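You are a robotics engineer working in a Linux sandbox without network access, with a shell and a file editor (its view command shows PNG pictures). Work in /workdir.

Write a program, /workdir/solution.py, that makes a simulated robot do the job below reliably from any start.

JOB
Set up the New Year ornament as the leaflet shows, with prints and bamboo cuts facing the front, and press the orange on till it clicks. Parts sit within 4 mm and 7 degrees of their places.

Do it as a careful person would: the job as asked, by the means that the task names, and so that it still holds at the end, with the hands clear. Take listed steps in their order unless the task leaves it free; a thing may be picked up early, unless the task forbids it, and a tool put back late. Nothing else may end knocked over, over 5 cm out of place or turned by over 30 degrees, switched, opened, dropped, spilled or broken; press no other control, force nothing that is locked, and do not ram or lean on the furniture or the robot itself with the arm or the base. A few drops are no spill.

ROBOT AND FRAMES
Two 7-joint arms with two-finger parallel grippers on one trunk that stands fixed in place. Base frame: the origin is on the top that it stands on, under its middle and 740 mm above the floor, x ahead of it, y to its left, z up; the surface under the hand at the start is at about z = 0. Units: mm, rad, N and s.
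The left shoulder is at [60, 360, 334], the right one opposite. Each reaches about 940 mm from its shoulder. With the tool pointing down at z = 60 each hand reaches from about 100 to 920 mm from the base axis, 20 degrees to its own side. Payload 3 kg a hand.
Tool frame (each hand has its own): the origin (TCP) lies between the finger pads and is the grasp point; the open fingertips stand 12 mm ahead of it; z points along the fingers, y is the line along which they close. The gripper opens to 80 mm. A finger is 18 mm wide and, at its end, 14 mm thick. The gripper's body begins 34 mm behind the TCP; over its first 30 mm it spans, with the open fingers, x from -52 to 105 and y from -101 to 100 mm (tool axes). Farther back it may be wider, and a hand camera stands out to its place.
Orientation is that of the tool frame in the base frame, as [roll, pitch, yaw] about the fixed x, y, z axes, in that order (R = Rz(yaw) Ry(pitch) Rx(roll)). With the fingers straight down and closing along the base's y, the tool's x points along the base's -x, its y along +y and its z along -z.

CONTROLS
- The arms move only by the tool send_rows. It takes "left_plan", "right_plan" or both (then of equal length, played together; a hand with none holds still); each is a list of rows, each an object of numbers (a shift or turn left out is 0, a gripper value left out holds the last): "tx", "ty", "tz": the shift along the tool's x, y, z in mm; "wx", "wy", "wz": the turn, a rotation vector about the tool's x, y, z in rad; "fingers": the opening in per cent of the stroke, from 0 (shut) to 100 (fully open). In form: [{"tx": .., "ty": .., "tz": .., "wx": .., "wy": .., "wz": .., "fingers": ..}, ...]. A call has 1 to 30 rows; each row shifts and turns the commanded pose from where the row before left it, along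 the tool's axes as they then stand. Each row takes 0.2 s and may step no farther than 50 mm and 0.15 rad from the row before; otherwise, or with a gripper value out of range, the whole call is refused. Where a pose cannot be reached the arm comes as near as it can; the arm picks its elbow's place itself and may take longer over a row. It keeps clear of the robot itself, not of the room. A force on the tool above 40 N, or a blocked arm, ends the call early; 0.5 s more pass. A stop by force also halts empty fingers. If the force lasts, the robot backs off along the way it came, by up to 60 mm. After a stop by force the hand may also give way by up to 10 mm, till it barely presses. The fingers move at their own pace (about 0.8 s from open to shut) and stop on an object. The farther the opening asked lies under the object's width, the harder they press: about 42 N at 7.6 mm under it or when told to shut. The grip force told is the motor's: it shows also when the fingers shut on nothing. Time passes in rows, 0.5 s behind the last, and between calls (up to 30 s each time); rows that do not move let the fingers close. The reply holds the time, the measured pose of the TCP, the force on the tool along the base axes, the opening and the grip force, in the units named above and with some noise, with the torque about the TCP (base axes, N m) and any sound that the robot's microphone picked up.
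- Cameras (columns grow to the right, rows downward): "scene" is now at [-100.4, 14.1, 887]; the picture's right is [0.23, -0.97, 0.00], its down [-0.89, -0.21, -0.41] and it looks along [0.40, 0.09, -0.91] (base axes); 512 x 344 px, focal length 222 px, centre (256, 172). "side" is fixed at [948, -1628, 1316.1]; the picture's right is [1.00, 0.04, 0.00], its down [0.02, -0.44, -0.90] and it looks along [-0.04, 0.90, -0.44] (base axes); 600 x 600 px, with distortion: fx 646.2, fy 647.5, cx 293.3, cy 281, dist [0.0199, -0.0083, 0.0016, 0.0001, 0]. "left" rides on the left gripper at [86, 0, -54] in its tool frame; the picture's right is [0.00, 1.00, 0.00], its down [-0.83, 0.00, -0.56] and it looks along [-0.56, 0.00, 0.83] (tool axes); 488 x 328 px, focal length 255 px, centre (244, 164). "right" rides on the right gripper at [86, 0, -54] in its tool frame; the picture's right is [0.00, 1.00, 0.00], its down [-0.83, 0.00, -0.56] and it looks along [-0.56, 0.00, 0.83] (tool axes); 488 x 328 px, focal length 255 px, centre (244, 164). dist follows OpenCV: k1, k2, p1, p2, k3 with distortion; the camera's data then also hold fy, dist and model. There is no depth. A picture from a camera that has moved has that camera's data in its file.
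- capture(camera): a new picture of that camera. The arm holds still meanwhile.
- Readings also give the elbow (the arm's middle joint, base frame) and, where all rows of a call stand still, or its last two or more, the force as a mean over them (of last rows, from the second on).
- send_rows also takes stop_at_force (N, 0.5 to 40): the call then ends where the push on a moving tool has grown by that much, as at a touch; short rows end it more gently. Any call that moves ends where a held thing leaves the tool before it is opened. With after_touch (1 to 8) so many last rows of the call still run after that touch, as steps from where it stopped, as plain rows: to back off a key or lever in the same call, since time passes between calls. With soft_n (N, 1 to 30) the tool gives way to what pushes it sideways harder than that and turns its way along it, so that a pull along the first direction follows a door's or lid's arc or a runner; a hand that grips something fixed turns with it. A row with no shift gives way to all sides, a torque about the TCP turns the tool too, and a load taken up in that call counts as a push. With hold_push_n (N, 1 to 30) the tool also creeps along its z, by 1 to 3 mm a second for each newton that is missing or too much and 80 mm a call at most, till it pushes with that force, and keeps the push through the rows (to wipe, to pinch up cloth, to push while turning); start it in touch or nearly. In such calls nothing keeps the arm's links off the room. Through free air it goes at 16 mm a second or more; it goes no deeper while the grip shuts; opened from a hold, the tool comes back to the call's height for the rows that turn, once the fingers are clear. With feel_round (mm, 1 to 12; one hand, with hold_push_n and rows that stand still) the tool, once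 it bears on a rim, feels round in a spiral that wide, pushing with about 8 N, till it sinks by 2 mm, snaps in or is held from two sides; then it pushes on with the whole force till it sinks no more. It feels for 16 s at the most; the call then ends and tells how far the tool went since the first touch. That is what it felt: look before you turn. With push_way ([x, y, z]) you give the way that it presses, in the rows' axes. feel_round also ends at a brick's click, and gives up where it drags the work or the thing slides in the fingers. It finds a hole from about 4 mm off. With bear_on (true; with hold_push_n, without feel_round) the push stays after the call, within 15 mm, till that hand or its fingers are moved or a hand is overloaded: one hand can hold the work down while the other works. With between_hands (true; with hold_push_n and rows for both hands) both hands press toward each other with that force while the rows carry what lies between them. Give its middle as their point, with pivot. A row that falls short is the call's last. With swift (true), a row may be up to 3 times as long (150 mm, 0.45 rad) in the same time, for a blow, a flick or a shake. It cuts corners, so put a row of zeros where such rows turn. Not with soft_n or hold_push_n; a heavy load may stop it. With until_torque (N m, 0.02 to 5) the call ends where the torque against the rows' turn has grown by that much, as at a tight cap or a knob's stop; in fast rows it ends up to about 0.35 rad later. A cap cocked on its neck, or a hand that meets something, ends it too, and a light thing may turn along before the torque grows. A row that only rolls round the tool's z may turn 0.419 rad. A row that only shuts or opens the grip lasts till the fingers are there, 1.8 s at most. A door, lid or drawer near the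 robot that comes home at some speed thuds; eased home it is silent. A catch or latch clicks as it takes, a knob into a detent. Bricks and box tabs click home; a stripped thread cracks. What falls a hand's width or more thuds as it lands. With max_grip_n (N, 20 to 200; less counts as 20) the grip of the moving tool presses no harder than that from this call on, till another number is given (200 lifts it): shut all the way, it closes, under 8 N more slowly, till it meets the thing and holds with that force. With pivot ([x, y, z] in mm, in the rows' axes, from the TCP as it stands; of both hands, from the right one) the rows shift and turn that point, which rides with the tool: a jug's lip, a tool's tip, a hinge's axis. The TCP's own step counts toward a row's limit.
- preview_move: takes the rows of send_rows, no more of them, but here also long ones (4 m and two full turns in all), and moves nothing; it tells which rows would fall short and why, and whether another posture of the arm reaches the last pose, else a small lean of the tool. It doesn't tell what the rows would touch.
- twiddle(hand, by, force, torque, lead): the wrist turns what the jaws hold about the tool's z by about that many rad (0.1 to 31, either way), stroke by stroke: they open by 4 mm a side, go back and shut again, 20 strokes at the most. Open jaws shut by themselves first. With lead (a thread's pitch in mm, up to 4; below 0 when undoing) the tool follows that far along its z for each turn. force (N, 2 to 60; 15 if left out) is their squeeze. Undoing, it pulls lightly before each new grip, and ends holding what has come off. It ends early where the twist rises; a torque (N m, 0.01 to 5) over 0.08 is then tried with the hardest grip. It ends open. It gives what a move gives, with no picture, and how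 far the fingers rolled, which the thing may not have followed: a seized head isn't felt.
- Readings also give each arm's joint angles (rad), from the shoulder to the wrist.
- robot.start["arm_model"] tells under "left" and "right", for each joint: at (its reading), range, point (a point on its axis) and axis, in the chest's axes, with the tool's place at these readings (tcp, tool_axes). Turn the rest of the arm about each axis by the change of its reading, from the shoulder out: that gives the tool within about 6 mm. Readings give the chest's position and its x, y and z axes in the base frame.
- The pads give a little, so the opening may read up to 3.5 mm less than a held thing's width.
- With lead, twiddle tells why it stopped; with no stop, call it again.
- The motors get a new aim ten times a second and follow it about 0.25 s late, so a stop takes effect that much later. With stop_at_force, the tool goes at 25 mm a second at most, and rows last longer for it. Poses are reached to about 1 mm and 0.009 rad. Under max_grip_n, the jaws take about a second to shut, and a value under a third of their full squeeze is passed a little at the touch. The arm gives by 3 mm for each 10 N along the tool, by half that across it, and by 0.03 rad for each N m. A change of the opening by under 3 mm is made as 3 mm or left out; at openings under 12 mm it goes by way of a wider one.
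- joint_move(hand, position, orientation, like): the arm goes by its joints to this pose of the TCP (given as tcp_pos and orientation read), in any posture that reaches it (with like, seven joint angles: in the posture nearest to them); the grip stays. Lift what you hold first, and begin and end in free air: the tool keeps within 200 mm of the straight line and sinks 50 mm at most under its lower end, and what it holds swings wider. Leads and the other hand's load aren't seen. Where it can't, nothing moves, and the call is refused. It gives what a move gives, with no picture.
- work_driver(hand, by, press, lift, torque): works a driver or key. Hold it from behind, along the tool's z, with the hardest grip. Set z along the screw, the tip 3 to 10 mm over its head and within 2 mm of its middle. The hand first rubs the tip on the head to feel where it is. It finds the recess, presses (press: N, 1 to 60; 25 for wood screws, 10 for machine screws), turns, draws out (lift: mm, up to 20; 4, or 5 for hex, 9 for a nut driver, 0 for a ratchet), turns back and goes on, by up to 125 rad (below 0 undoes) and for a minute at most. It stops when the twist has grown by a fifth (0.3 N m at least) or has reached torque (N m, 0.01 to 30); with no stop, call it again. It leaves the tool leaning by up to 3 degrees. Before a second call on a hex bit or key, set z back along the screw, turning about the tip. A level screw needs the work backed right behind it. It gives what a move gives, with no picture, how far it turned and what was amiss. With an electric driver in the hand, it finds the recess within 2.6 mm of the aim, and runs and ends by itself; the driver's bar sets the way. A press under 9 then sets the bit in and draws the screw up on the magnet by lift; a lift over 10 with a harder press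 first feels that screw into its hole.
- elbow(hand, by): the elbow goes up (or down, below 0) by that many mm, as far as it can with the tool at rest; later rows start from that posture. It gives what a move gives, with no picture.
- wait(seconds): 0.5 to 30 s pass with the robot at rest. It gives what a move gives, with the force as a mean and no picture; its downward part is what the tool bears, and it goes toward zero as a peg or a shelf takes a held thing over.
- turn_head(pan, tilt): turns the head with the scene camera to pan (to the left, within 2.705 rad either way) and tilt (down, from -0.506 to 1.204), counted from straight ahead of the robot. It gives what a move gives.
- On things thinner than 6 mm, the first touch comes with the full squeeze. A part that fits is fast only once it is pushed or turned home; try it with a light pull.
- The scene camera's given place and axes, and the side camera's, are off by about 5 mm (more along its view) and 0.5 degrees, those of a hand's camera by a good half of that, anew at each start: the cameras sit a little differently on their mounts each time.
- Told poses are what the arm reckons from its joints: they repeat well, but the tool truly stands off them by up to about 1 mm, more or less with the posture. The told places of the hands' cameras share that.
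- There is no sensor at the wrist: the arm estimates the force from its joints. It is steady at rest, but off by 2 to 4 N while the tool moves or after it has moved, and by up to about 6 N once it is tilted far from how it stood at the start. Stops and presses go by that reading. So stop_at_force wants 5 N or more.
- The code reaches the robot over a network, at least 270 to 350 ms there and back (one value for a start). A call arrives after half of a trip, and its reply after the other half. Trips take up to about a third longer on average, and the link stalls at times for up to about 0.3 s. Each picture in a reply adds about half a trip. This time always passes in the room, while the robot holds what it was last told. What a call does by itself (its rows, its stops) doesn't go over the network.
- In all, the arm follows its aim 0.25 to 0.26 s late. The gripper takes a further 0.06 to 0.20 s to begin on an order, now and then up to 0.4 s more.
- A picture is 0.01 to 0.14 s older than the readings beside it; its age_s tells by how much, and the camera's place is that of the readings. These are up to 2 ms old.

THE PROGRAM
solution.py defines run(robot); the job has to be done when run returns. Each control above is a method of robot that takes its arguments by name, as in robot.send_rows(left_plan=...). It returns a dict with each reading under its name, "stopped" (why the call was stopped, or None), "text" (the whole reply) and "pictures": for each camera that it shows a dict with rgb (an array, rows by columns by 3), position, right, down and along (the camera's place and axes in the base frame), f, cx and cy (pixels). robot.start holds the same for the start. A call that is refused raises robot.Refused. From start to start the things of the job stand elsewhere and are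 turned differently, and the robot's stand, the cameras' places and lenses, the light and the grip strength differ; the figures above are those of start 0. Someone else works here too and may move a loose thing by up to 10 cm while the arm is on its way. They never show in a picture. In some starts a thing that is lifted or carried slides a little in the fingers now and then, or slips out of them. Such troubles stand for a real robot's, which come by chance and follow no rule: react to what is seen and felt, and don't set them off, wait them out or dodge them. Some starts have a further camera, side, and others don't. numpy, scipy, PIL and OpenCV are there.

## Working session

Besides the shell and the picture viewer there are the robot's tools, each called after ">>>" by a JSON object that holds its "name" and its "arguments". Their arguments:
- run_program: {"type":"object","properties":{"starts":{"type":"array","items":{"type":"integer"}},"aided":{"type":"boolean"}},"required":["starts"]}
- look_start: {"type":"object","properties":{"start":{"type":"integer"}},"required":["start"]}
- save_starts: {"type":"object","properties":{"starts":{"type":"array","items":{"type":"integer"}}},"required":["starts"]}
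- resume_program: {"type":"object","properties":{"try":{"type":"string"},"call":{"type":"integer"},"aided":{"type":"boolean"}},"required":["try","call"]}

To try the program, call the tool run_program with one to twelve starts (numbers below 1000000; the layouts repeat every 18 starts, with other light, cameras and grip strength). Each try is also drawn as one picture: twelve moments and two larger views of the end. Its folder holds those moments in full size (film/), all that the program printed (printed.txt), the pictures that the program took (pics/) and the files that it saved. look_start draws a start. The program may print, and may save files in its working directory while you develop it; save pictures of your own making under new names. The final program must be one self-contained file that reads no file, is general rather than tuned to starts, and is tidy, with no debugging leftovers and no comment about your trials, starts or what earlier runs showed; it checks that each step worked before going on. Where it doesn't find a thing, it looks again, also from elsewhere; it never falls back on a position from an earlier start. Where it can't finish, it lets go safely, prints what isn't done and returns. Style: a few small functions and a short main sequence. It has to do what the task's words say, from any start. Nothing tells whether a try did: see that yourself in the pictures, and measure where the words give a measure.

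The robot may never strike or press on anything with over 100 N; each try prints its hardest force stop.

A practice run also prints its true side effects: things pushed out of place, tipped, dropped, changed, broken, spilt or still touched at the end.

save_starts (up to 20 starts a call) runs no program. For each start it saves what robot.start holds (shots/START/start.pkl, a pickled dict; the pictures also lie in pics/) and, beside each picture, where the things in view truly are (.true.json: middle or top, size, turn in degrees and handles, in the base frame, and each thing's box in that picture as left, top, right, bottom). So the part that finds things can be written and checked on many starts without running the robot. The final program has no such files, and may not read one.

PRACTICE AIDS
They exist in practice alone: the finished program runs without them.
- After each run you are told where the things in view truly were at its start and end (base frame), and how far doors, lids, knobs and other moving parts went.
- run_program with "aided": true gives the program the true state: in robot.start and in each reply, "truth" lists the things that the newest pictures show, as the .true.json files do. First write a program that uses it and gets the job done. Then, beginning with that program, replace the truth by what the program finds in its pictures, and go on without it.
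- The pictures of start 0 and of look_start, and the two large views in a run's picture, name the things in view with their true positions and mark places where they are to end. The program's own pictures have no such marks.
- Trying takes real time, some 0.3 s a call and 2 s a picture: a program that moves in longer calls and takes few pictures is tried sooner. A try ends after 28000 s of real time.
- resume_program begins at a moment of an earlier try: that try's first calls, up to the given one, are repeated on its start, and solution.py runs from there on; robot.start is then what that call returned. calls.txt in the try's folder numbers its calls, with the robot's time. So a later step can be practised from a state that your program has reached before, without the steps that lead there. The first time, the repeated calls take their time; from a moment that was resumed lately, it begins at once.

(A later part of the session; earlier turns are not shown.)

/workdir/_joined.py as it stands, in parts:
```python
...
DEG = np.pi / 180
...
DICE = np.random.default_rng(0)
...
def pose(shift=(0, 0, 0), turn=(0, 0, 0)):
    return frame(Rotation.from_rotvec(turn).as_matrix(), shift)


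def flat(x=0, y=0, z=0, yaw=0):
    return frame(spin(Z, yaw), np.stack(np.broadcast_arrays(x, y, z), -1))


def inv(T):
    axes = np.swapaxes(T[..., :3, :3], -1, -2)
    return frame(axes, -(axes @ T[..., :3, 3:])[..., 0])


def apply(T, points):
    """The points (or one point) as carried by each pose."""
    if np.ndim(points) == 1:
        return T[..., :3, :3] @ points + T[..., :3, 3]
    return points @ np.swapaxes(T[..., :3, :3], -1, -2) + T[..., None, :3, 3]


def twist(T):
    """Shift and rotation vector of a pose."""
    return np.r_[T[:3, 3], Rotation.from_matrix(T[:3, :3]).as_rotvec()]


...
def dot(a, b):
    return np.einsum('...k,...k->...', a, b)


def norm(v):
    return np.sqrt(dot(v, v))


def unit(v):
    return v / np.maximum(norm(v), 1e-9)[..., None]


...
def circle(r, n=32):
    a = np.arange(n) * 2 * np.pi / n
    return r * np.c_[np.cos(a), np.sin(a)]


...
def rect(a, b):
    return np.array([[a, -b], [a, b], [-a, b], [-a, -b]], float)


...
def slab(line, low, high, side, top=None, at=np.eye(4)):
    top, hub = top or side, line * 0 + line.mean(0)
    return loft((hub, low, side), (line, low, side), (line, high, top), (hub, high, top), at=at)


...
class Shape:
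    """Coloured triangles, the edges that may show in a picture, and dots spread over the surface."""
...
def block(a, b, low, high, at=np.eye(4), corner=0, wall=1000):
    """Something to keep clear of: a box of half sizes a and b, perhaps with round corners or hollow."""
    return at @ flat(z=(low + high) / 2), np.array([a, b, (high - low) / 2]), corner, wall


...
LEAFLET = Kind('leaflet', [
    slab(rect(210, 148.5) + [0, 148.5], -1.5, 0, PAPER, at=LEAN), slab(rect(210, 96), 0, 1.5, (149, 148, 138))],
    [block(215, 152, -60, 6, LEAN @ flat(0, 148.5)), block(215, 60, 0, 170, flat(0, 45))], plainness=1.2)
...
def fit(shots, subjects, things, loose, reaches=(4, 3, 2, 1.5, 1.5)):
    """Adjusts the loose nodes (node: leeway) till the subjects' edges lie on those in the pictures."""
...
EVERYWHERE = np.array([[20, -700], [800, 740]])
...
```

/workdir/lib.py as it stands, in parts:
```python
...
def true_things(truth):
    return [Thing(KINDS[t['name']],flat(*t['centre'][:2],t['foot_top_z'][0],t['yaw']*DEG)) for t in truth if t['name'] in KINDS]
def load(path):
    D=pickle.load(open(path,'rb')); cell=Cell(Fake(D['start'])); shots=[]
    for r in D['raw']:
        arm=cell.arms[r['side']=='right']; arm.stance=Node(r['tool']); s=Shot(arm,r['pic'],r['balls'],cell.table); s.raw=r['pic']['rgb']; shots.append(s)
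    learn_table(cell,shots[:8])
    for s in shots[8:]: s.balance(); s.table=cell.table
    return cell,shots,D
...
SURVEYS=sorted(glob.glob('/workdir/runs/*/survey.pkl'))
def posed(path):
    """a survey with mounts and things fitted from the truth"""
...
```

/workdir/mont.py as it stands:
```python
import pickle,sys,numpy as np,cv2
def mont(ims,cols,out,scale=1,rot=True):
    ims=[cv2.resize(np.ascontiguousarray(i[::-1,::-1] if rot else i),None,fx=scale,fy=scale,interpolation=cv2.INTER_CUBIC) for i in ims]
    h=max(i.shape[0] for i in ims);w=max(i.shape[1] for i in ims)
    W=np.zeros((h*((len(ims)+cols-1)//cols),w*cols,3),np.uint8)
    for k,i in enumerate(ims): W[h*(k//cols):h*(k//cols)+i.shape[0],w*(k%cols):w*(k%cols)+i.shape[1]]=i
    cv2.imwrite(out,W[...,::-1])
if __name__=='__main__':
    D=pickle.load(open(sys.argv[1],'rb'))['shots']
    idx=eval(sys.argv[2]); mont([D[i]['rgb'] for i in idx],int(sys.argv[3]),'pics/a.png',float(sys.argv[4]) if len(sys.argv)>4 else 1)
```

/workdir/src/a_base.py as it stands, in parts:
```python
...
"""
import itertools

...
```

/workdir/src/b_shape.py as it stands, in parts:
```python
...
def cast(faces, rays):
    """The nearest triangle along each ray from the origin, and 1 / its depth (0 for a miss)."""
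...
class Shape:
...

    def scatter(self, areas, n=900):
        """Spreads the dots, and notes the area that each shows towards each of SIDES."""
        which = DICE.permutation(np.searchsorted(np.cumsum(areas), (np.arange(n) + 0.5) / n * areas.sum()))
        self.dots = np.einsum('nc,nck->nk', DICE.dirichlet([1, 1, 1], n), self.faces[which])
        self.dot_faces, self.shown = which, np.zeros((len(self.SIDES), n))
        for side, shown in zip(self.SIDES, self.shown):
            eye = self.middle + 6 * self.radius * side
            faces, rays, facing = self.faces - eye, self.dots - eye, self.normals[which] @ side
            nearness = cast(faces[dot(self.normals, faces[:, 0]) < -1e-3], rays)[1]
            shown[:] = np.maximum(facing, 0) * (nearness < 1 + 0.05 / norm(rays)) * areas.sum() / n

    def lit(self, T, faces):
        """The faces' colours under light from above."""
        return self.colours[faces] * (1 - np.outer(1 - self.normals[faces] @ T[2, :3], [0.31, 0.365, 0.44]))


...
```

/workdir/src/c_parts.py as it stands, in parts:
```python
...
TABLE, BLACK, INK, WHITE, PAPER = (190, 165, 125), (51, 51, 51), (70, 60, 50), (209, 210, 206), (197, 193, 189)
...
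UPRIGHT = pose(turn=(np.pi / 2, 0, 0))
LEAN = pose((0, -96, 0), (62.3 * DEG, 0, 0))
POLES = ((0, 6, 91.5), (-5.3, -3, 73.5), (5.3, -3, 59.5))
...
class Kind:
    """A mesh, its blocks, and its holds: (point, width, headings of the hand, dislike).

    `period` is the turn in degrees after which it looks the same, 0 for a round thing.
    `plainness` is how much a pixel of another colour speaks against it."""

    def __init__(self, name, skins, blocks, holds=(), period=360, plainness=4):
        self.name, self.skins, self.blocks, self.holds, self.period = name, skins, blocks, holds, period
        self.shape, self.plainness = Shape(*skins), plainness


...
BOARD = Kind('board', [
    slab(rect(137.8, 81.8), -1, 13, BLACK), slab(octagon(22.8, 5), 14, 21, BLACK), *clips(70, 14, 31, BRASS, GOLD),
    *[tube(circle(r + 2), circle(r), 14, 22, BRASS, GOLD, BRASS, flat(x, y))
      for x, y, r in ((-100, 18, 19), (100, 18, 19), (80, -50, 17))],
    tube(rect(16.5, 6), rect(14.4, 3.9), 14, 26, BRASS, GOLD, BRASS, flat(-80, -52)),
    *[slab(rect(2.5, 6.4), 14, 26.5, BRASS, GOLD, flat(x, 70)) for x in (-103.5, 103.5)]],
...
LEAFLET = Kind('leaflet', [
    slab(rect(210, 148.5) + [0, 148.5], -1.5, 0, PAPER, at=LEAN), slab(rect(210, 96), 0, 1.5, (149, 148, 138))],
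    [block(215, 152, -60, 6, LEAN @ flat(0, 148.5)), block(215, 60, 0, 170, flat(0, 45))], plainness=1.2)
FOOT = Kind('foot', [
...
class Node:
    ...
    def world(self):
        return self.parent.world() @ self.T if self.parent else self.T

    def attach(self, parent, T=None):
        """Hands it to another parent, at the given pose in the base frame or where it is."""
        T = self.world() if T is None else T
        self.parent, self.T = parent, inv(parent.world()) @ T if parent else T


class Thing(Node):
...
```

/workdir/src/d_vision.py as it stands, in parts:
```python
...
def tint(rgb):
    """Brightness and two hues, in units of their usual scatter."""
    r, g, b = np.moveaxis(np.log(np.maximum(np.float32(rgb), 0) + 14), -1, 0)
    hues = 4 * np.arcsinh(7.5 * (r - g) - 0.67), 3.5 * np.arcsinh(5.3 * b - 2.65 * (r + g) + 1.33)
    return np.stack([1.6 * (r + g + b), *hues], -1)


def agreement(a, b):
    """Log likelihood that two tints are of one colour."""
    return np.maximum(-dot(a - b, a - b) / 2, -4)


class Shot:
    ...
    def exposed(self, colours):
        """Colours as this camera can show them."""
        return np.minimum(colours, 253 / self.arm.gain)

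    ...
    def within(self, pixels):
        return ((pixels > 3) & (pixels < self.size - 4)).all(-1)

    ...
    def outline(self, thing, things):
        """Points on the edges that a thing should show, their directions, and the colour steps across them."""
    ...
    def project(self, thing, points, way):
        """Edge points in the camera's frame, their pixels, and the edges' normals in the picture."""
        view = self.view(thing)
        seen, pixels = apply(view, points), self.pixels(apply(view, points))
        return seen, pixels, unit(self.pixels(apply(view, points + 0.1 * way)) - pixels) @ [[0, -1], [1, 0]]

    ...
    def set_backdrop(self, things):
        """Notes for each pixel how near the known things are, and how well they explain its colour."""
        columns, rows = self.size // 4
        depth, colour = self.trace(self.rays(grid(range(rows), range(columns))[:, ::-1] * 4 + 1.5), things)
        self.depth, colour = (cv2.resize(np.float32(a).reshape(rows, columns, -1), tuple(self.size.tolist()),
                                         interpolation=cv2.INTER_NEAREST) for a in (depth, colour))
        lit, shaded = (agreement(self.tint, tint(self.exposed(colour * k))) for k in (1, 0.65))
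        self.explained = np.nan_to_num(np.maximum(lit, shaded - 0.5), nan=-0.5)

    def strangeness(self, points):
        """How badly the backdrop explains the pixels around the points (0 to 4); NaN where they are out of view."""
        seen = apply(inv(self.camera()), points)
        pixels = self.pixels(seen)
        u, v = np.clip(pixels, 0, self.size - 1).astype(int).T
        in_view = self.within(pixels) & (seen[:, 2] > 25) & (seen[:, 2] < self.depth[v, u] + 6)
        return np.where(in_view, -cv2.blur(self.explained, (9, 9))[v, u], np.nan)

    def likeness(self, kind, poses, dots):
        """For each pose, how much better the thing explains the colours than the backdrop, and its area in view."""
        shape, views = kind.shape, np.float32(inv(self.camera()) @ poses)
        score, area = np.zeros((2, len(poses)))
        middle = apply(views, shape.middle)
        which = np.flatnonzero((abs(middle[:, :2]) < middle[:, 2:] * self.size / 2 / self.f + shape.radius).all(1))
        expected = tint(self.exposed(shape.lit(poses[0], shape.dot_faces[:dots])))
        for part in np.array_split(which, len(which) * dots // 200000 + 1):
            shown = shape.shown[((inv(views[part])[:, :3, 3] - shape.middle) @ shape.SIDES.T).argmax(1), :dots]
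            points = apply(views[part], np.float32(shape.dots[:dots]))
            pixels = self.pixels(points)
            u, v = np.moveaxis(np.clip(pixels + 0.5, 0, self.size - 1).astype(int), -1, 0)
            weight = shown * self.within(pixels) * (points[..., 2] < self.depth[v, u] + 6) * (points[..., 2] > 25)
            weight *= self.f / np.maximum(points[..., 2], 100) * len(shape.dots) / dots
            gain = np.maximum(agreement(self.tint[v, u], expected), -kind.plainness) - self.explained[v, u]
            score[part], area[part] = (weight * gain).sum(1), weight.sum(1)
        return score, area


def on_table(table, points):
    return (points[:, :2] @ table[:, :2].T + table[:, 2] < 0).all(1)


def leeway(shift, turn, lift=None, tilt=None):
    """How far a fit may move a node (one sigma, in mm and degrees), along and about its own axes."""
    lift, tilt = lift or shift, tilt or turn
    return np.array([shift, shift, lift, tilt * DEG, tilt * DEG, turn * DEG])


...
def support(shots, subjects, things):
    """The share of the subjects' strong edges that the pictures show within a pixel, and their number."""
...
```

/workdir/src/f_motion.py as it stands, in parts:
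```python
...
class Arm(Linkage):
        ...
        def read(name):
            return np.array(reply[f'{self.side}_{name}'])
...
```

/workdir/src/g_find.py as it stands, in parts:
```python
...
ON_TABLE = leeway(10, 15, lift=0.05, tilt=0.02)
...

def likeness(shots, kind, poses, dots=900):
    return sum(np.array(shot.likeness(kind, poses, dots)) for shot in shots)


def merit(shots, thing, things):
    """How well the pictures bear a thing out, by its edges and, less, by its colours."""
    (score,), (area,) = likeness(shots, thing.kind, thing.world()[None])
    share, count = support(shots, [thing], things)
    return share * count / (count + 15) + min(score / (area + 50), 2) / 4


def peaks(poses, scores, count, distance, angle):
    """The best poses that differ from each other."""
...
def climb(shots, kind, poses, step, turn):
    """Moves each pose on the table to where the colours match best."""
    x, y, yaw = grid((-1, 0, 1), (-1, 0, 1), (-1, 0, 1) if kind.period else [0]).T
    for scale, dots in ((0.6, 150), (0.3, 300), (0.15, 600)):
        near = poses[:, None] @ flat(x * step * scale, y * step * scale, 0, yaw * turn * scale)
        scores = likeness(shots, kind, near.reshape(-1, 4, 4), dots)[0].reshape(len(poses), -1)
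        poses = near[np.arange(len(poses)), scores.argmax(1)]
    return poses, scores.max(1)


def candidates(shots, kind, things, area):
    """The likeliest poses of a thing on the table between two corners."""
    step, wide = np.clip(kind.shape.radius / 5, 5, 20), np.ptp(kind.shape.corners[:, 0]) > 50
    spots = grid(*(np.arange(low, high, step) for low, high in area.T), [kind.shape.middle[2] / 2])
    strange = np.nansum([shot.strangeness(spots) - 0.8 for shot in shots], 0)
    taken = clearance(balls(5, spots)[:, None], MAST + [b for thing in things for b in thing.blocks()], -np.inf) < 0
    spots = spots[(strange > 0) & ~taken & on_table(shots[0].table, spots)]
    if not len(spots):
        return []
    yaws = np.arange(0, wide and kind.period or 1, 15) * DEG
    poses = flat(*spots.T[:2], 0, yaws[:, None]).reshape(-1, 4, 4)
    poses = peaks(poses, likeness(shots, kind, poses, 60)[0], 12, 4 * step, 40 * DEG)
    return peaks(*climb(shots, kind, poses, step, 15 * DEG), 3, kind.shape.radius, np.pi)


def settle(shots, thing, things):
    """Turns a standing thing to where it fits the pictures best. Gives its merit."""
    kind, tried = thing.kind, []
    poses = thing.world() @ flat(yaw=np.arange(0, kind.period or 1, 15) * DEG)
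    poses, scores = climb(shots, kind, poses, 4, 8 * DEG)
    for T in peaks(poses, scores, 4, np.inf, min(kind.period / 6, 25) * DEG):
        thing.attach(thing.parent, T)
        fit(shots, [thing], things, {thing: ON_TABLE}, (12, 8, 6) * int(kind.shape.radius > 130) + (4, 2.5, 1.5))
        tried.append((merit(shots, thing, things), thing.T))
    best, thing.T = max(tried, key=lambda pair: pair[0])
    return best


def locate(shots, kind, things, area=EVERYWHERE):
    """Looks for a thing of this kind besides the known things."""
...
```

View /workdir/pics/a.png

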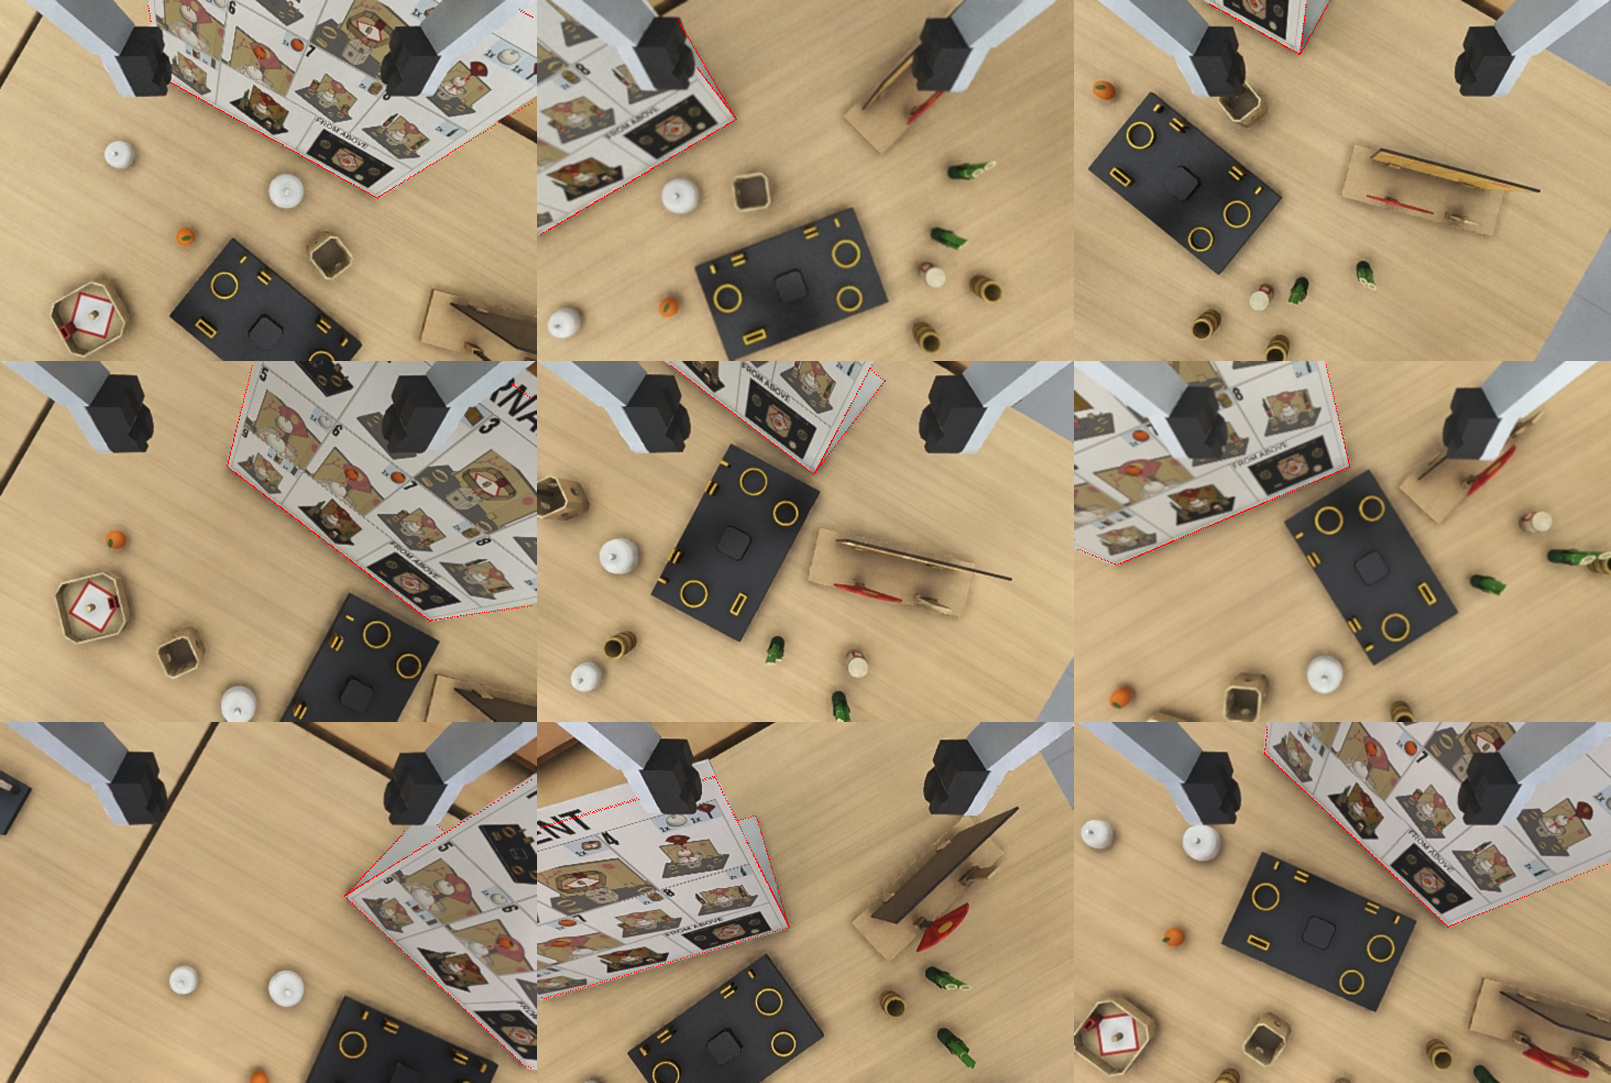

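```bash
cd /workdir && cat > t10.py <<'EOF'
from lib import *
ims=[]
for st in (1,3,2,5):
    cell,shots,D,things=posed(f'runs/015_start{st}/survey.pkl'); L=[t for t in things if t.kind is LEAFLET][0]
    rest=[t for t in things if t is not L]; res=[]
    for th in (50,52,54,56,58,60,62,64):
        ln=264/np.sin(th*DEG); K=Kind('c',[slab(rect(210,ln/2)+[0,ln/2],-1.5,0,S.PAPER,at=pose((0,-96,0),(th*DEG,0,0))),slab(rect(210,96),0,1.5,(149,148,138))],[])
        t=Thing(K,L.T); fit(shots,[t],rest+[t],{t:leeway(1,.5,.01,.01)},(3,2,1.5)); res.append(round(support(shots,[t],rest+[t])[0],2))
        if th==54:
            cnt=[len(s.outline(t,rest+[t])[0]) for s in shots[:8]]
            for k in np.argsort(cnt)[::-1][:1]:
                s=shots[k]; im=s.image.clip(0,255).astype(np.uint8).copy(); p,w,_=s.outline(t,rest+[t])
                for u in s.project(t,p,w)[1]: cv2.circle(im,(int(u[0]+.5),int(u[1]+.5)),0,(255,0,0),-1)
                ims.append(im)
    print(st,res)
mont(ims,2,'pics/a.png',1.2)
EOF
python t10.py
```

```text
1 [np.float64(0.34), np.float64(0.34), np.float64(0.34), np.float64(0.4), np.float64(0.39), np.float64(0.46), np.float64(0.6), np.float64(0.62)]
3 [np.float64(0.35), np.float64(0.35), np.float64(0.35), np.float64(0.4), np.float64(0.4), np.float64(0.44), np.float64(0.52), np.float64(0.54)]
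2 [np.float64(0.3), np.float64(0.29), np.float64(0.31), np.float64(0.29), np.float64(0.34), np.float64(0.39), np.float64(0.43), np.float64(0.44)]
5 [np.float64(0.25), np.float64(0.28), np.float64(0.4), np.float64(0.37), np.float64(0.39), np.float64(0.36), np.float64(0.4), np.float64(0.4)]
```

View /workdir/pics/a.png

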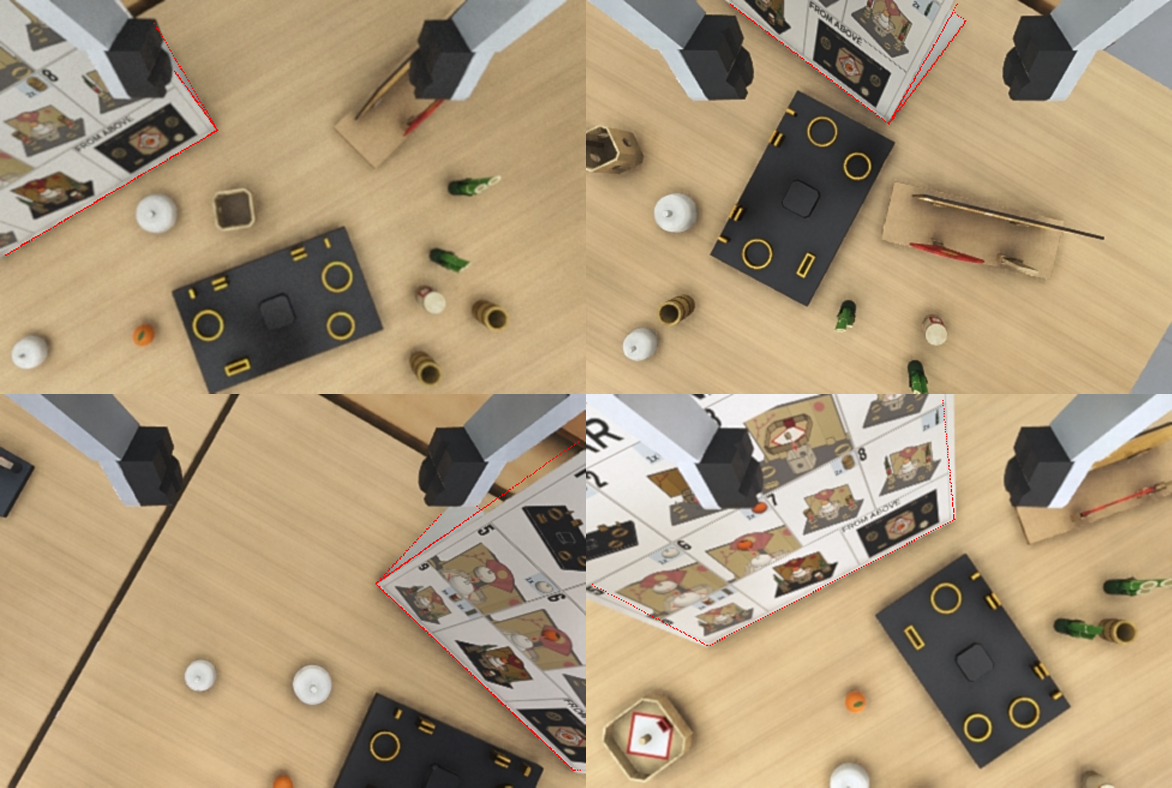

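```bash
cd /workdir && cat > t10.py <<'EOF'
from lib import *
tot=0
for st in (2,5,3):
    cell,shots,D,things=posed(f'runs/015_start{st}/survey.pkl'); L=[t for t in things if t.kind is LEAFLET][0]
    rest=[t for t in things if t is not L]; res=np.zeros((5,6))
    for i,th in enumerate((61,62,63,64,65)):
      for j,ln in enumerate((290,294,297,300,305,310)):
        K=Kind('c',[slab(rect(210,ln/2)+[0,ln/2],-1.5,0,S.PAPER,at=pose((0,-96,0),(th*DEG,0,0)))],[])
        t=Thing(K,L.T); fit(shots,[t],rest+[t],{t:leeway(2,.5,.01,.01)},(3,1.5)); res[i,j]=support(shots,[t],rest+[t])[0]
    tot=tot+res/3
print(tot)
EOF
python t10.py
```

```text
[[0.31 0.32 0.29 0.34 0.42 0.29]
 [0.27 0.25 0.29 0.25 0.21 0.22]
 [0.27 0.24 0.23 0.22 0.31 0.18]
 [0.3  0.29 0.25 0.25 0.27 0.3 ]
 [0.45 0.32 0.27 0.24 0.27 0.23]]
```

```bash
cd /workdir && python - <<'EOF'
p='/workdir/src/c_parts.py'; s=open(p).read()
s=s.replace("(62.3 * DEG, 0, 0)","(65 * DEG, 0, 0)").replace("slab(rect(210, 148.5) + [0, 148.5]","slab(rect(210, 145.5) + [0, 145.5]")
s=s.replace("block(215, 152, -60, 6, LEAN @ flat(0, 148.5)), block(215, 60, 0, 170, flat(0, 45))], plainness=1.2)",
 "block(215, 150, -60, 6, LEAN @ flat(0, 145.5)), block(215, 60, 0, 170, flat(0, 45))],\n    plainness=1.2, yaws=range(-135, -40, 15))")
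s=s.replace('''    `plainness` is how much a pixel of another colour speaks against it."""

    def __init__(self, name, skins, blocks, holds=(), period=360, plainness=4):
        self.name, self.skins, self.blocks, self.holds, self.period = name, skins, blocks, holds, period
        self.shape, self.plainness = Shape(*skins), plainness
''','''    `plainness` is how much a pixel of another colour speaks against it, `yaws` are the ways it may face."""

    def __init__(self, name, skins, blocks, holds=(), period=360, plainness=4, yaws=None):
        self.name, self.skins, self.blocks, self.holds, self.period = name, skins, blocks, holds, period
        self.shape, self.plainness, self.yaws = Shape(*skins), plainness, np.array(yaws or range(0, period or 1, 15)) * DEG
''')
open(p,'w').write(s)
p='/workdir/src/g_find.py'; s=open(p).read()
s=s.replace('''    yaws = np.arange(0, wide and kind.period or 1, 15) * DEG
    poses = flat(*spots.T[:2], 0, yaws[:, None]).reshape(-1, 4, 4)
''','''    poses = flat(*spots.T[:2], 0, kind.yaws[:None if wide else 1, None]).reshape(-1, 4, 4)
''')
s=s.replace('''    poses = thing.world() @ flat(yaw=np.arange(0, kind.period or 1, 15) * DEG)
    poses, scores = climb(shots, kind, poses, 4, 8 * DEG)
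''','''    poses, scores = climb(shots, kind, flat(*thing.world()[:3, 3], kind.yaws), 4, 8 * DEG)
''')
open(p,'w').write(s)
EOF
cat > t11.py <<'EOF'
from lib import *
for path in SURVEYS:
    cell,shots,D=load(path); truth=true_things(D['truth']); n=D['n']; use=shots[:8]
    things=[t for t in truth if t.kind is BOARD]; L=[t for t in truth if t.kind is LEAFLET][0]
    fit(use,things,things,{things[0]:leeway(8,3,.1,.02),**{a.mount:leeway(4,.5) for a in cell.arms}},(8,6,4,3,2,1.5))
    for m,t in locate(use,LEAFLET,things): print(path,'%.2f'%m,twist(inv(L.T)@t.T)[[0,1,5]]*[1,1,57.3])
    print('    at truth %.2f'%merit(use,L,things+[L]),likeness(use,LEAFLET,np.array([L.T,t.T]))[0])
EOF
python t11.py
```

```text
/workdir/runs/014_start0/survey.pkl 1.02 [ 0.5   8.76 -0.47]
/workdir/runs/014_start0/survey.pkl 0.35 [286.55 -50.68 -15.4 ]
    at truth 1.14 [307162.02 157050.26]
/workdir/runs/015_start1/survey.pkl 0.38 [87.67  7.38  2.06]
    at truth 0.92 [136785.86 103440.6 ]
/workdir/runs/015_start14/survey.pkl 0.57 [15.24  4.24  1.51]
    at truth 0.88 [203033.39 215939.07]
/workdir/runs/015_start2/survey.pkl 1.08 [ 0.12  1.03 -0.45]
    at truth 1.03 [382595.22 380590.21]
/workdir/runs/015_start3/survey.pkl 0.73 [29.68  2.94  9.47]
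/workdir/runs/015_start3/survey.pkl 0.19 [353.79 -64.07 -16.85]
    at truth 1.10 [309057.68  80306.03]
/workdir/runs/015_start35/survey.pkl 0.75 [-0.19  3.    1.52]
    at truth 0.77 [304580.13 295295.13]
/workdir/runs/015_start5/survey.pkl 0.68 [ 8.3  12.7  -3.99]
    at truth 0.98 [443182.26 407953.02]
/workdir/runs/015_start53/survey.pkl 0.62 [ 16.15 -28.38  -4.27]
/workdir/runs/015_start53/survey.pkl 0.36 [373.41 -68.9  -16.79]
    at truth 0.94 [308973.53 139396.38]
/workdir/runs/015_start54/survey.pkl 0.76 [-26.5    9.22  -0.5 ]
/workdir/runs/015_start54/survey.pkl 0.30 [279.32  51.19  25.02]
    at truth 0.85 [313780.27 126867.27]
```

```bash
cd /workdir && python - <<'EOF'
p='/workdir/src/g_find.py'; s=open(p).read()
s=s.replace('''    for T in peaks(poses, scores, 4, np.inf, min(kind.period / 6, 25) * DEG):
        thing.attach(thing.parent, T)
        fit(shots, [thing], things, {thing: ON_TABLE}, (12, 8, 6) * int(kind.shape.radius > 130) + (4, 2.5, 1.5))
''','''    starts = peaks(poses, scores, 4, np.inf, min(kind.period / 6, 25) * DEG)
    for T, reaches in [(T, (4, 2.5, 1.5)) for T in starts] + [(starts[0], (12, 8, 6, 4, 2.5, 1.5))]:
        thing.attach(thing.parent, T)
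        fit(shots, [thing], things, {thing: ON_TABLE}, reaches)
''')
s=s.replace("((0.6, 150), (0.3, 300), (0.15, 600))","((0.6, 150), (0.4, 200), (0.25, 400), (0.12, 900))")
open(p,'w').write(s)
EOF
python t11.py
```

```text
/workdir/runs/014_start0/survey.pkl 1.02 [ 0.48  8.76 -0.47]
/workdir/runs/014_start0/survey.pkl 0.38 [280.94 -44.66 -15.53]
    at truth 1.14 [307162.02 164803.17]
/workdir/runs/015_start1/survey.pkl 0.45 [86.61  3.41  5.57]
    at truth 0.92 [136785.86 113862.21]
/workdir/runs/015_start14/survey.pkl 0.56 [26.39  4.37  1.46]
    at truth 0.88 [203033.39 210517.41]
/workdir/runs/015_start2/survey.pkl 0.83 [1.9  3.16 2.04]
    at truth 1.03 [382595.22 372437.71]
/workdir/runs/015_start3/survey.pkl 0.97 [-0.09  9.53 -0.86]
/workdir/runs/015_start3/survey.pkl 0.23 [334.97 -64.54 -20.51]
    at truth 1.10 [309057.68 105307.06]
/workdir/runs/015_start35/survey.pkl 0.75 [-0.09  2.89  1.49]
    at truth 0.77 [304580.13 296187.45]
/workdir/runs/015_start5/survey.pkl 0.72 [ 9.72 20.86 -6.48]
    at truth 0.98 [443182.26 430103.1 ]
/workdir/runs/015_start53/survey.pkl 0.88 [-0.27  2.8   1.66]
/workdir/runs/015_start53/survey.pkl 0.43 [379.46 -82.78  -4.28]
    at truth 0.94 [308973.53 143338.7 ]
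/workdir/runs/015_start54/survey.pkl 0.62 [71.5   9.42  8.93]
    at truth 0.85 [313780.27 336270.22]
```

```bash
cd /workdir && python - <<'EOF'
p='/workdir/src/b_shape.py'; s=open(p).read()
old=s[s.index('    def scatter(self'):s.index('    def lit(self')]
new='''    def scatter(self, areas, n=1500):
        """Spreads the dots, and notes for each of SIDES which of them the shape does not hide from there."""
        which = DICE.permutation(np.searchsorted(np.cumsum(areas), (np.arange(n) + 0.5) / n * areas.sum()))
        self.dots = np.einsum('nc,nck->nk', DICE.dirichlet([1, 1, 1], n), self.faces[which])
        self.dot_faces, self.area, self.shown = which, areas.sum(), np.zeros((len(self.SIDES), n), bool)
        for side, shown in zip(self.SIDES, self.shown):
            eye = self.middle + 6 * self.radius * side
            faces, rays = self.faces - eye, self.dots - eye
            nearness = cast(faces[dot(self.normals, faces[:, 0]) < -1e-3], rays)[1]
            shown[:] = (nearness < 1 + 0.05 / norm(rays)) | (abs(dot(self.normals[which], unit(rays)) - 0.1) < 0.2)

'''
s=s.replace(old,new); open(p,'w').write(s)
p='/workdir/src/d_vision.py'; s=open(p).read()
old=s[s.index('            shown = shape.shown['):s.index('            gain = np.maximum')]
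new='''            eyes, points = inv(views[part])[:, :3, 3], apply(views[part], np.float32(shape.dots[:dots]))
            pixels, depth = self.pixels(points), np.maximum(points[..., 2], 60)
            u, v = np.moveaxis(np.clip(pixels + 0.5, 0, self.size - 1).astype(int), -1, 0)
            shown = shape.shown[((eyes - shape.middle) @ shape.SIDES.T).argmax(1), :dots] & self.within(pixels)
            shown &= (depth > 60) & (depth < self.depth[v, u] + 6)
            facing = np.maximum(eyes @ normals.T - dot(normals, shape.dots[:dots]), 0)
            weight = shown * facing * shape.area / dots * self.f ** 2 / (depth * depth * depth)
'''
s=s.replace(old,new)
s=s.replace("        expected = tint(self.exposed(","        normals = shape.normals[shape.dot_faces[:dots]]\n        expected = tint(self.exposed(")
open(p,'w').write(s)
p='/workdir/src/g_find.py'; s=open(p).read()
s=s.replace("dots=900","dots=1500").replace("((0.6, 150), (0.4, 200), (0.25, 400), (0.12, 900))","((0.6, 200), (0.4, 300), (0.25, 600), (0.12, 1500))").replace("poses, 60)[0], 12,","poses, 100)[0], 12,")
open(p,'w').write(s)
EOF
python t11.py
```

```text
/workdir/runs/014_start0/survey.pkl 1.12 [-0.49 -0.27  0.42]
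    at truth 1.14 [267688.99 267911.7 ]
/workdir/runs/015_start1/survey.pkl 0.46 [ -2.65 -50.14  19.56]
    at truth 0.93 [97705.45 90950.98]
/workdir/runs/015_start14/survey.pkl 0.75 [ 0.37 -3.01 -1.92]
    at truth 0.87 [161688.02 159635.77]
/workdir/runs/015_start2/survey.pkl 0.97 [ 7.74  0.96 -0.45]
    at truth 1.03 [288119.93 276035.8 ]
/workdir/runs/015_start3/survey.pkl 0.68 [-14.35 -14.67   8.84]
    at truth 1.10 [216790.44 218334.24]
/workdir/runs/015_start35/survey.pkl 0.54 [  3.61 -50.73  10.78]
    at truth 0.77 [222337.84 226395.64]
/workdir/runs/015_start5/survey.pkl 1.05 [ 0.32 -0.75 -0.33]
    at truth 0.98 [373489.41 374356.58]
/workdir/runs/015_start53/survey.pkl 0.65 [ 10.76 -44.36   9.73]
    at truth 0.94 [226624.29 262516.02]
/workdir/runs/015_start54/survey.pkl 0.72 [-8.98 -4.21 -4.96]
    at truth 0.85 [278890.18 258109.71]
```

```bash
cd /workdir && python - <<'EOF'
p='/workdir/src/c_parts.py'; s=open(p).read()
s=s.replace(", slab(rect(210, 96), 0, 1.5, (149, 148, 138))],","],")
open(p,'w').write(s)
EOF
python t11.py; python - <<'EOF'
p='/workdir/src/c_parts.py'; s=open(p).read()
s=s.replace("plainness=1.2","plainness=2")
open(p,'w').write(s)
EOF
python t11.py
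```

```text
/workdir/runs/014_start0/survey.pkl 0.71 [23.62  2.05  6.96]
    at truth 0.87 [209405.  218707.1]
/workdir/runs/015_start1/survey.pkl 0.51 [ 49.42 -34.06  21.58]
    at truth 0.58 [87740.1  77202.63]
/workdir/runs/015_start14/survey.pkl 0.44 [ 60.3  -64.23   5.68]
    at truth 0.66 [125545.47 113622.67]
/workdir/runs/015_start2/survey.pkl 0.90 [41.13  0.88 -0.39]
    at truth 0.76 [244773.96 229435.71]
/workdir/runs/015_start3/survey.pkl 0.63 [ 20.9  -41.67   1.64]
    at truth 0.79 [180402.82 169245.32]
/workdir/runs/015_start35/survey.pkl 0.77 [-28.9    2.68   1.47]
/workdir/runs/015_start35/survey.pkl 0.22 [ 222.69 -165.9   -39.65]
    at truth 0.79 [182676.49  67572.79]
/workdir/runs/015_start5/survey.pkl 0.80 [-26.32   2.67  -0.16]
    at truth 0.85 [293123.06 282764.72]
/workdir/runs/015_start53/survey.pkl 0.66 [-16.77 -40.46  11.35]
/workdir/runs/015_start53/survey.pkl 0.45 [ 287.12 -106.83   -0.8 ]
    at truth 0.81 [192404.28 127269.55]
/workdir/runs/015_start54/survey.pkl 0.64 [26.37 -0.04  3.63]
    at truth 0.67 [222653.46 228760.22]
/workdir/runs/014_start0/survey.pkl 0.63 [ 10.34 -27.58   4.14]
    at truth 0.79 [170601.35 159606.67]
/workdir/runs/015_start1/survey.pkl 0.45 [ 0.63  1.56 -0.44]
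/workdir/runs/015_start1/survey.pkl 0.10 [-261.74 -570.12   39.71]
    at truth 0.44 [53099.57  -851.15]
/workdir/runs/015_start14/survey.pkl 0.45 [-15.68 -15.29  -0.54]
    at truth 0.56 [85660.65 87409.78]
/workdir/runs/015_start2/survey.pkl 0.72 [56.1   0.79 -0.33]
    at truth 0.71 [199361.51 166504.77]
/workdir/runs/015_start3/survey.pkl 0.70 [ 0.58  9.05 -1.38]
    at truth 0.70 [145735.65 129672.87]
/workdir/runs/015_start35/survey.pkl 0.67 [0.97 0.49 0.17]
/workdir/runs/015_start35/survey.pkl 0.06 [ 232.56 -149.19   -5.09]
    at truth 0.69 [143465.21 -45962.78]
/workdir/runs/015_start5/survey.pkl 0.72 [ 0.89  5.13 -0.36]
    at truth 0.79 [221380.69 217636.02]
/workdir/runs/015_start53/survey.pkl 0.59 [-18.68 -33.91   7.76]
/workdir/runs/015_start53/survey.pkl 0.14 [ 229.65 -157.96   -2.72]
    at truth 0.70 [150047.29 -36673.77]
/workdir/runs/015_start54/survey.pkl 0.54 [33.13  1.17  3.37]
    at truth 0.61 [184315.13 188615.07]
```

```bash
cd /workdir && python - <<'EOF'
p='/workdir/src/c_parts.py'; s=open(p).read()
s=s.replace("slab(rect(210, 145.5) + [0, 145.5], -1.5, 0, PAPER, at=LEAN)],","slab(rect(210, 145.5) + [0, 145.5], -1.5, 0, PAPER, at=LEAN), slab(rect(210, 96), 0, 1.5, (163, 155, 144))],")
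s=s.replace("plainness=2, yaws","yaws").replace("period=360, plainness=4, yaws=None","period=360, yaws=None")
s=s.replace("self.shape, self.plainness, self.yaws = Shape(*skins), plainness, np","self.shape, self.yaws = Shape(*skins), np")
s=s.replace('''0 for a round thing.
    `plainness` is how much a pixel of another colour speaks against it, `yaws` are the ways it may face."""''','''0 for a round thing; `yaws` are the ways
    it may face."""''')
open(p,'w').write(s)
p='/workdir/src/a_base.py'; s=open(p).read()
s=s.replace("import itertools","import copy\nimport itertools"); open(p,'w').write(s)
p='/workdir/src/d_vision.py'; s=open(p).read()
s=s.replace("np.maximum(agreement(self.tint[v, u], expected), -kind.plainness)","agreement(self.tint[v, u], expected)")
s=s.replace('''    def strangeness(self''','''    def bleached(self, things):
        """A copy in which all that the known things don't explain looks like blank paper."""
        self.set_backdrop(things)
        strange = cv2.morphologyEx(np.uint8(self.explained < -2.5), cv2.MORPH_CLOSE, np.ones((13, 13)))
        plain = copy.copy(self)
        plain.image = np.where(strange[..., None], np.float32((150, 145, 140)), self.image)
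        plain.tint = tint(plain.image)
        return plain

    def strangeness(self''')
open(p,'w').write(s)
EOF
sed -i 's/^    for m,t in locate(use,LEAFLET/    use=[s.bleached(things) for s in use]; mont([s.image.clip(0,255).astype(np.uint8) for s in use[:3]+use[5:8]],3,"pics\/l%s.png"%path.split("start")[1][:-11])\n&/' t11.py; python t11.py
```

```text
/workdir/runs/014_start0/survey.pkl 0.68 [-1.58 -9.46  3.1 ]
    at truth 0.67 [325756.61 316501.28]
/workdir/runs/015_start1/survey.pkl 0.56 [-77.07 -22.79 -19.99]
/workdir/runs/015_start1/survey.pkl -0.25 [-310.9  -492.41  -25.86]
/workdir/runs/015_start1/survey.pkl 0.13 [198.77  27.74  40.25]
    at truth 0.75 [ 96409.26 -22438.37]
/workdir/runs/015_start14/survey.pkl 0.41 [ 0.01 -0.14 -0.29]
    at truth 0.42 [138976.19 139197.32]
/workdir/runs/015_start2/survey.pkl 0.66 [-0.37  0.28 -0.43]
    at truth 0.76 [356526.19 356826.53]
/workdir/runs/015_start3/survey.pkl 0.67 [ -2.62 -29.88  -4.83]
    at truth 0.84 [256490.86 252045.94]
/workdir/runs/015_start35/survey.pkl 0.47 [  3.32 -49.98   3.83]
    at truth 0.73 [259674.63 207400.22]
/workdir/runs/015_start5/survey.pkl 0.59 [ 0.66 -1.59 -0.58]
    at truth 0.60 [494408.19 493518.86]
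/workdir/runs/015_start53/survey.pkl 0.57 [  1.12 -49.02  12.85]
    at truth 0.56 [264167.07 215711.86]
/workdir/runs/015_start54/survey.pkl 0.59 [-0.21 -4.06  1.51]
    at truth 0.53 [321049.69 332753.92]
```

View /workdir/pics/l53.png

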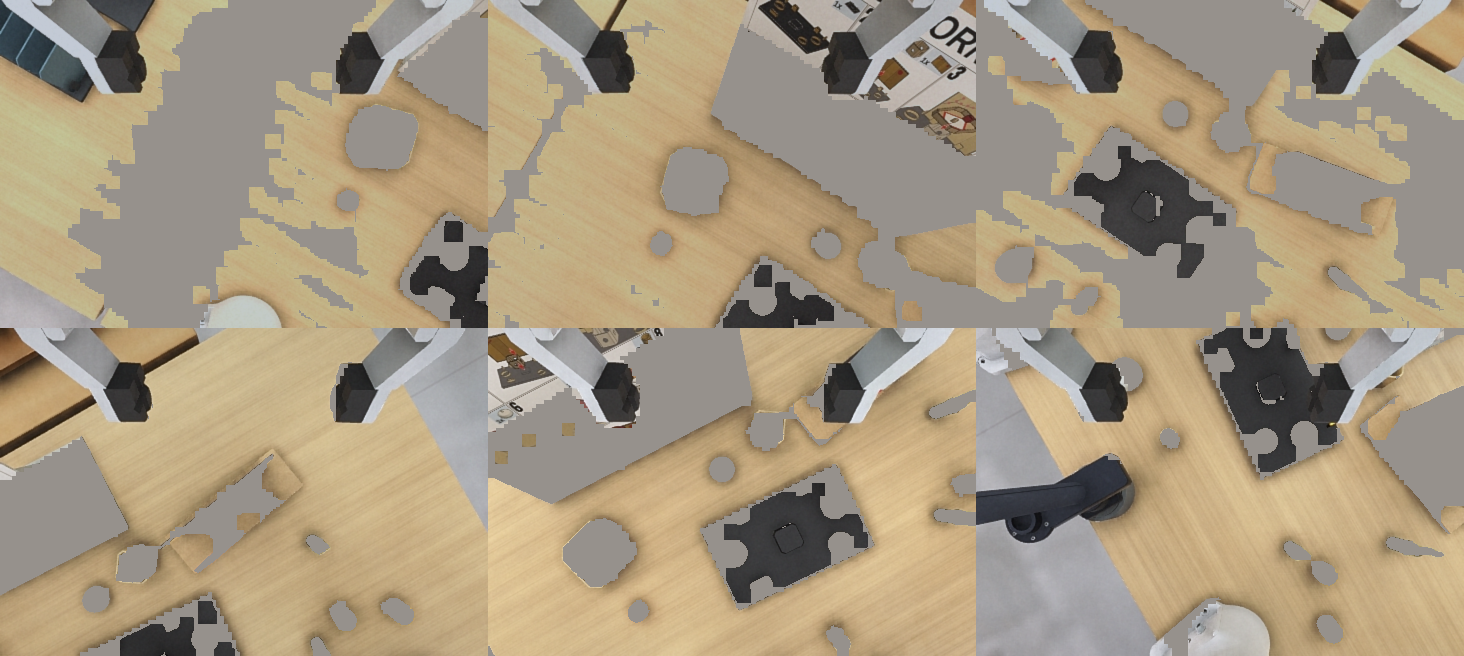

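```bash
cd /workdir && python - <<'EOF'
p='/workdir/src/g_find.py'; s=open(p).read()
s=s.replace("[kind.shape.middle[2] / 2])","[8])")
open(p,'w').write(s)
p='/workdir/src/d_vision.py'; s=open(p).read()
old=s[s.index("        lit, shaded = "):s.index("    def bleached")]
new='''        fits = [agreement(self.tint, tint(self.exposed(colour * k))) - abs(k - 1) for k in (1.15, 1, 0.8, 0.62)]
        self.explained = np.nan_to_num(np.max(fits, 0), nan=-0.5)

'''
s=s.replace(old,new)
open(p,'w').write(s)
EOF
python t11.py > o1.txt & (grep -v bleached t11.py > t12.py; python t12.py > o2.txt); wait; cat o1.txt; echo; cat o2.txt
```

```text
/workdir/runs/014_start0/survey.pkl 0.60 [ -1.16 -16.78   0.98]
    at truth 0.67 [323260.25 325322.24]
/workdir/runs/015_start1/survey.pkl 0.49 [-92.46 -28.15 -19.46]
/workdir/runs/015_start1/survey.pkl -0.32 [-191.33 -689.78   43.35]
/workdir/runs/015_start1/survey.pkl 0.12 [198.47  26.52  41.37]
    at truth 0.82 [ 96238.91 -26239.74]
/workdir/runs/015_start14/survey.pkl 0.52 [ 0.03 -0.19 -0.3 ]
    at truth 0.49 [137340.18 137318.52]
/workdir/runs/015_start2/survey.pkl 0.65 [-0.38  0.33 -0.41]
    at truth 0.76 [354794.49 356122.38]
/workdir/runs/015_start3/survey.pkl 0.58 [ 27.08 -31.23 -10.97]
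    at truth 0.84 [254586.04 182949.79]
/workdir/runs/015_start35/survey.pkl 0.43 [  7.21 -50.39   3.73]
    at truth 0.69 [258963.18 217312.23]
/workdir/runs/015_start5/survey.pkl 0.59 [ 0.69 -1.55 -0.57]
    at truth 0.60 [493028.93 494862.78]
/workdir/runs/015_start53/survey.pkl 0.56 [  2.69 -44.27  -4.34]
    at truth 0.62 [262468.82 233416.95]
/workdir/runs/015_start54/survey.pkl 0.58 [-0.15 -3.61  1.4 ]
    at truth 0.53 [315316.74 323604.38]

/workdir/runs/014_start0/survey.pkl 0.40 [28.42  2.12  1.28]
    at truth 0.66 [133885.08  99242.26]
/workdir/runs/015_start1/survey.pkl 0.27 [-81.54 -22.3  -21.71]
/workdir/runs/015_start1/survey.pkl -0.55 [ 752.13 -681.94   47.98]
/workdir/runs/015_start1/survey.pkl -0.46 [-307.11 -495.47  -23.04]
    at truth 0.43 [ 18906.96 -39625.64]
/workdir/runs/015_start14/survey.pkl 0.29 [-146.21   34.12   -9.15]
/workdir/runs/015_start14/survey.pkl -0.02 [-419.96   47.06   17.8 ]
/workdir/runs/015_start14/survey.pkl -0.04 [182.85  65.03  35.84]
    at truth 0.44 [ 42452.57 -29140.23]
/workdir/runs/015_start2/survey.pkl 0.69 [-0.53  1.11 -0.38]
    at truth 0.60 [142281.43 137106.86]
/workdir/runs/015_start3/survey.pkl 0.41 [-12.55  71.14 -42.  ]
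    at truth 0.58 [105923.26  52137.99]
/workdir/runs/015_start35/survey.pkl 0.52 [13.25 -6.83 -2.78]
    at truth 0.54 [99258.18 82314.98]
/workdir/runs/015_start5/survey.pkl 0.56 [ 1.63  8.57 -1.57]
    at truth 0.65 [175032.18 173238.5 ]
/workdir/runs/015_start53/survey.pkl 0.50 [-0.15  7.21  0.44]
    at truth 0.54 [87974.39 80733.13]
/workdir/runs/015_start54/survey.pkl 0.63 [-24.77  -7.97   3.02]
    at truth 0.46 [139522.3  118626.56]
```

```bash
cd /workdir && cat > t12.py <<'EOF'
from lib import *
for st in (35,1,3):
    cell,shots,D=load(f'runs/015_start{st}/survey.pkl'); truth=true_things(D['truth']); n=D['n']; use=shots[:8]
    things=[t for t in truth if t.kind is BOARD]; L=[t for t in truth if t.kind is LEAFLET][0]
    fit(use,things,things,{things[0]:leeway(8,3,.1,.02),**{a.mount:leeway(4,.5) for a in cell.arms}},(8,6,4,3,2,1.5))
    use=[s.bleached(things) for s in use]
    for s in use: s.set_backdrop(things)
    p=(L.T[:3,3]+[0,0,8])[None]; print('on table',on_table(cell.table,p),[s.strangeness(p)[0].round(1) for s in use])
    for T in candidates(use,LEAFLET,things,EVERYWHERE): print('cand',twist(inv(L.T)@T)[[0,1,5]]*[1,1,57.3],likeness(use,LEAFLET,T[None])[0])
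    for d in(100,1500): print(d,likeness(use,LEAFLET,L.T@flat(0,np.arange(-60,61,20)),d)[0].round(-3)/1000,likeness(use,LEAFLET,L.T@flat(yaw=np.arange(-15,16,5)*DEG),d)[0].round(-3)/1000)
EOF
python t12.py
```

```text
on table [ True] [np.float32(nan), np.float32(2.7), np.float32(nan), np.float32(nan), np.float32(nan), np.float32(nan), np.float32(nan), np.float32(nan)]
cand [  6.27 -49.9  -10.2 ] [208861.53]
100 [156. 198. 246. 182.  89.  35.  87.] [187. 148. 158. 182. 145. 143.  84.]
1500 [161. 223. 241. 259. 204. 152. 106.] [212. 226. 232. 259. 243. 219. 188.]
on table [ True] [np.float32(nan), np.float32(4.0), np.float32(nan), np.float32(nan), np.float32(nan), np.float32(nan), np.float32(4.0), np.float32(nan)]
cand [-93.39 -30.4  -19.  ] [91604.52]
cand [-194.45 -693.31   42.8 ] [-21465.37]
cand [201.43  24.09  19.55] [-52654.33]
100 [ -9.  32.  27.  75.  69.   4. -23.] [48. 22. 53. 75. 44. 40. 15.]
1500 [28. 66. 73. 96. 66. 39. 14.] [73. 71. 75. 96. 78. 58. 53.]
on table [ True] [np.float32(nan), np.float32(1.5), np.float32(nan), np.float32(nan), np.float32(nan), np.float32(nan), np.float32(nan), np.float32(nan)]
cand [ 30.1  -33.95  -6.2 ] [222648.83]
100 [155. 258. 236. 198. 128.  59.  59.] [230. 197. 220. 198. 133. 135.  62.]
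1500 [191. 213. 259. 255. 203. 149. 122.] [221. 223. 246. 255. 238. 213. 188.]
```

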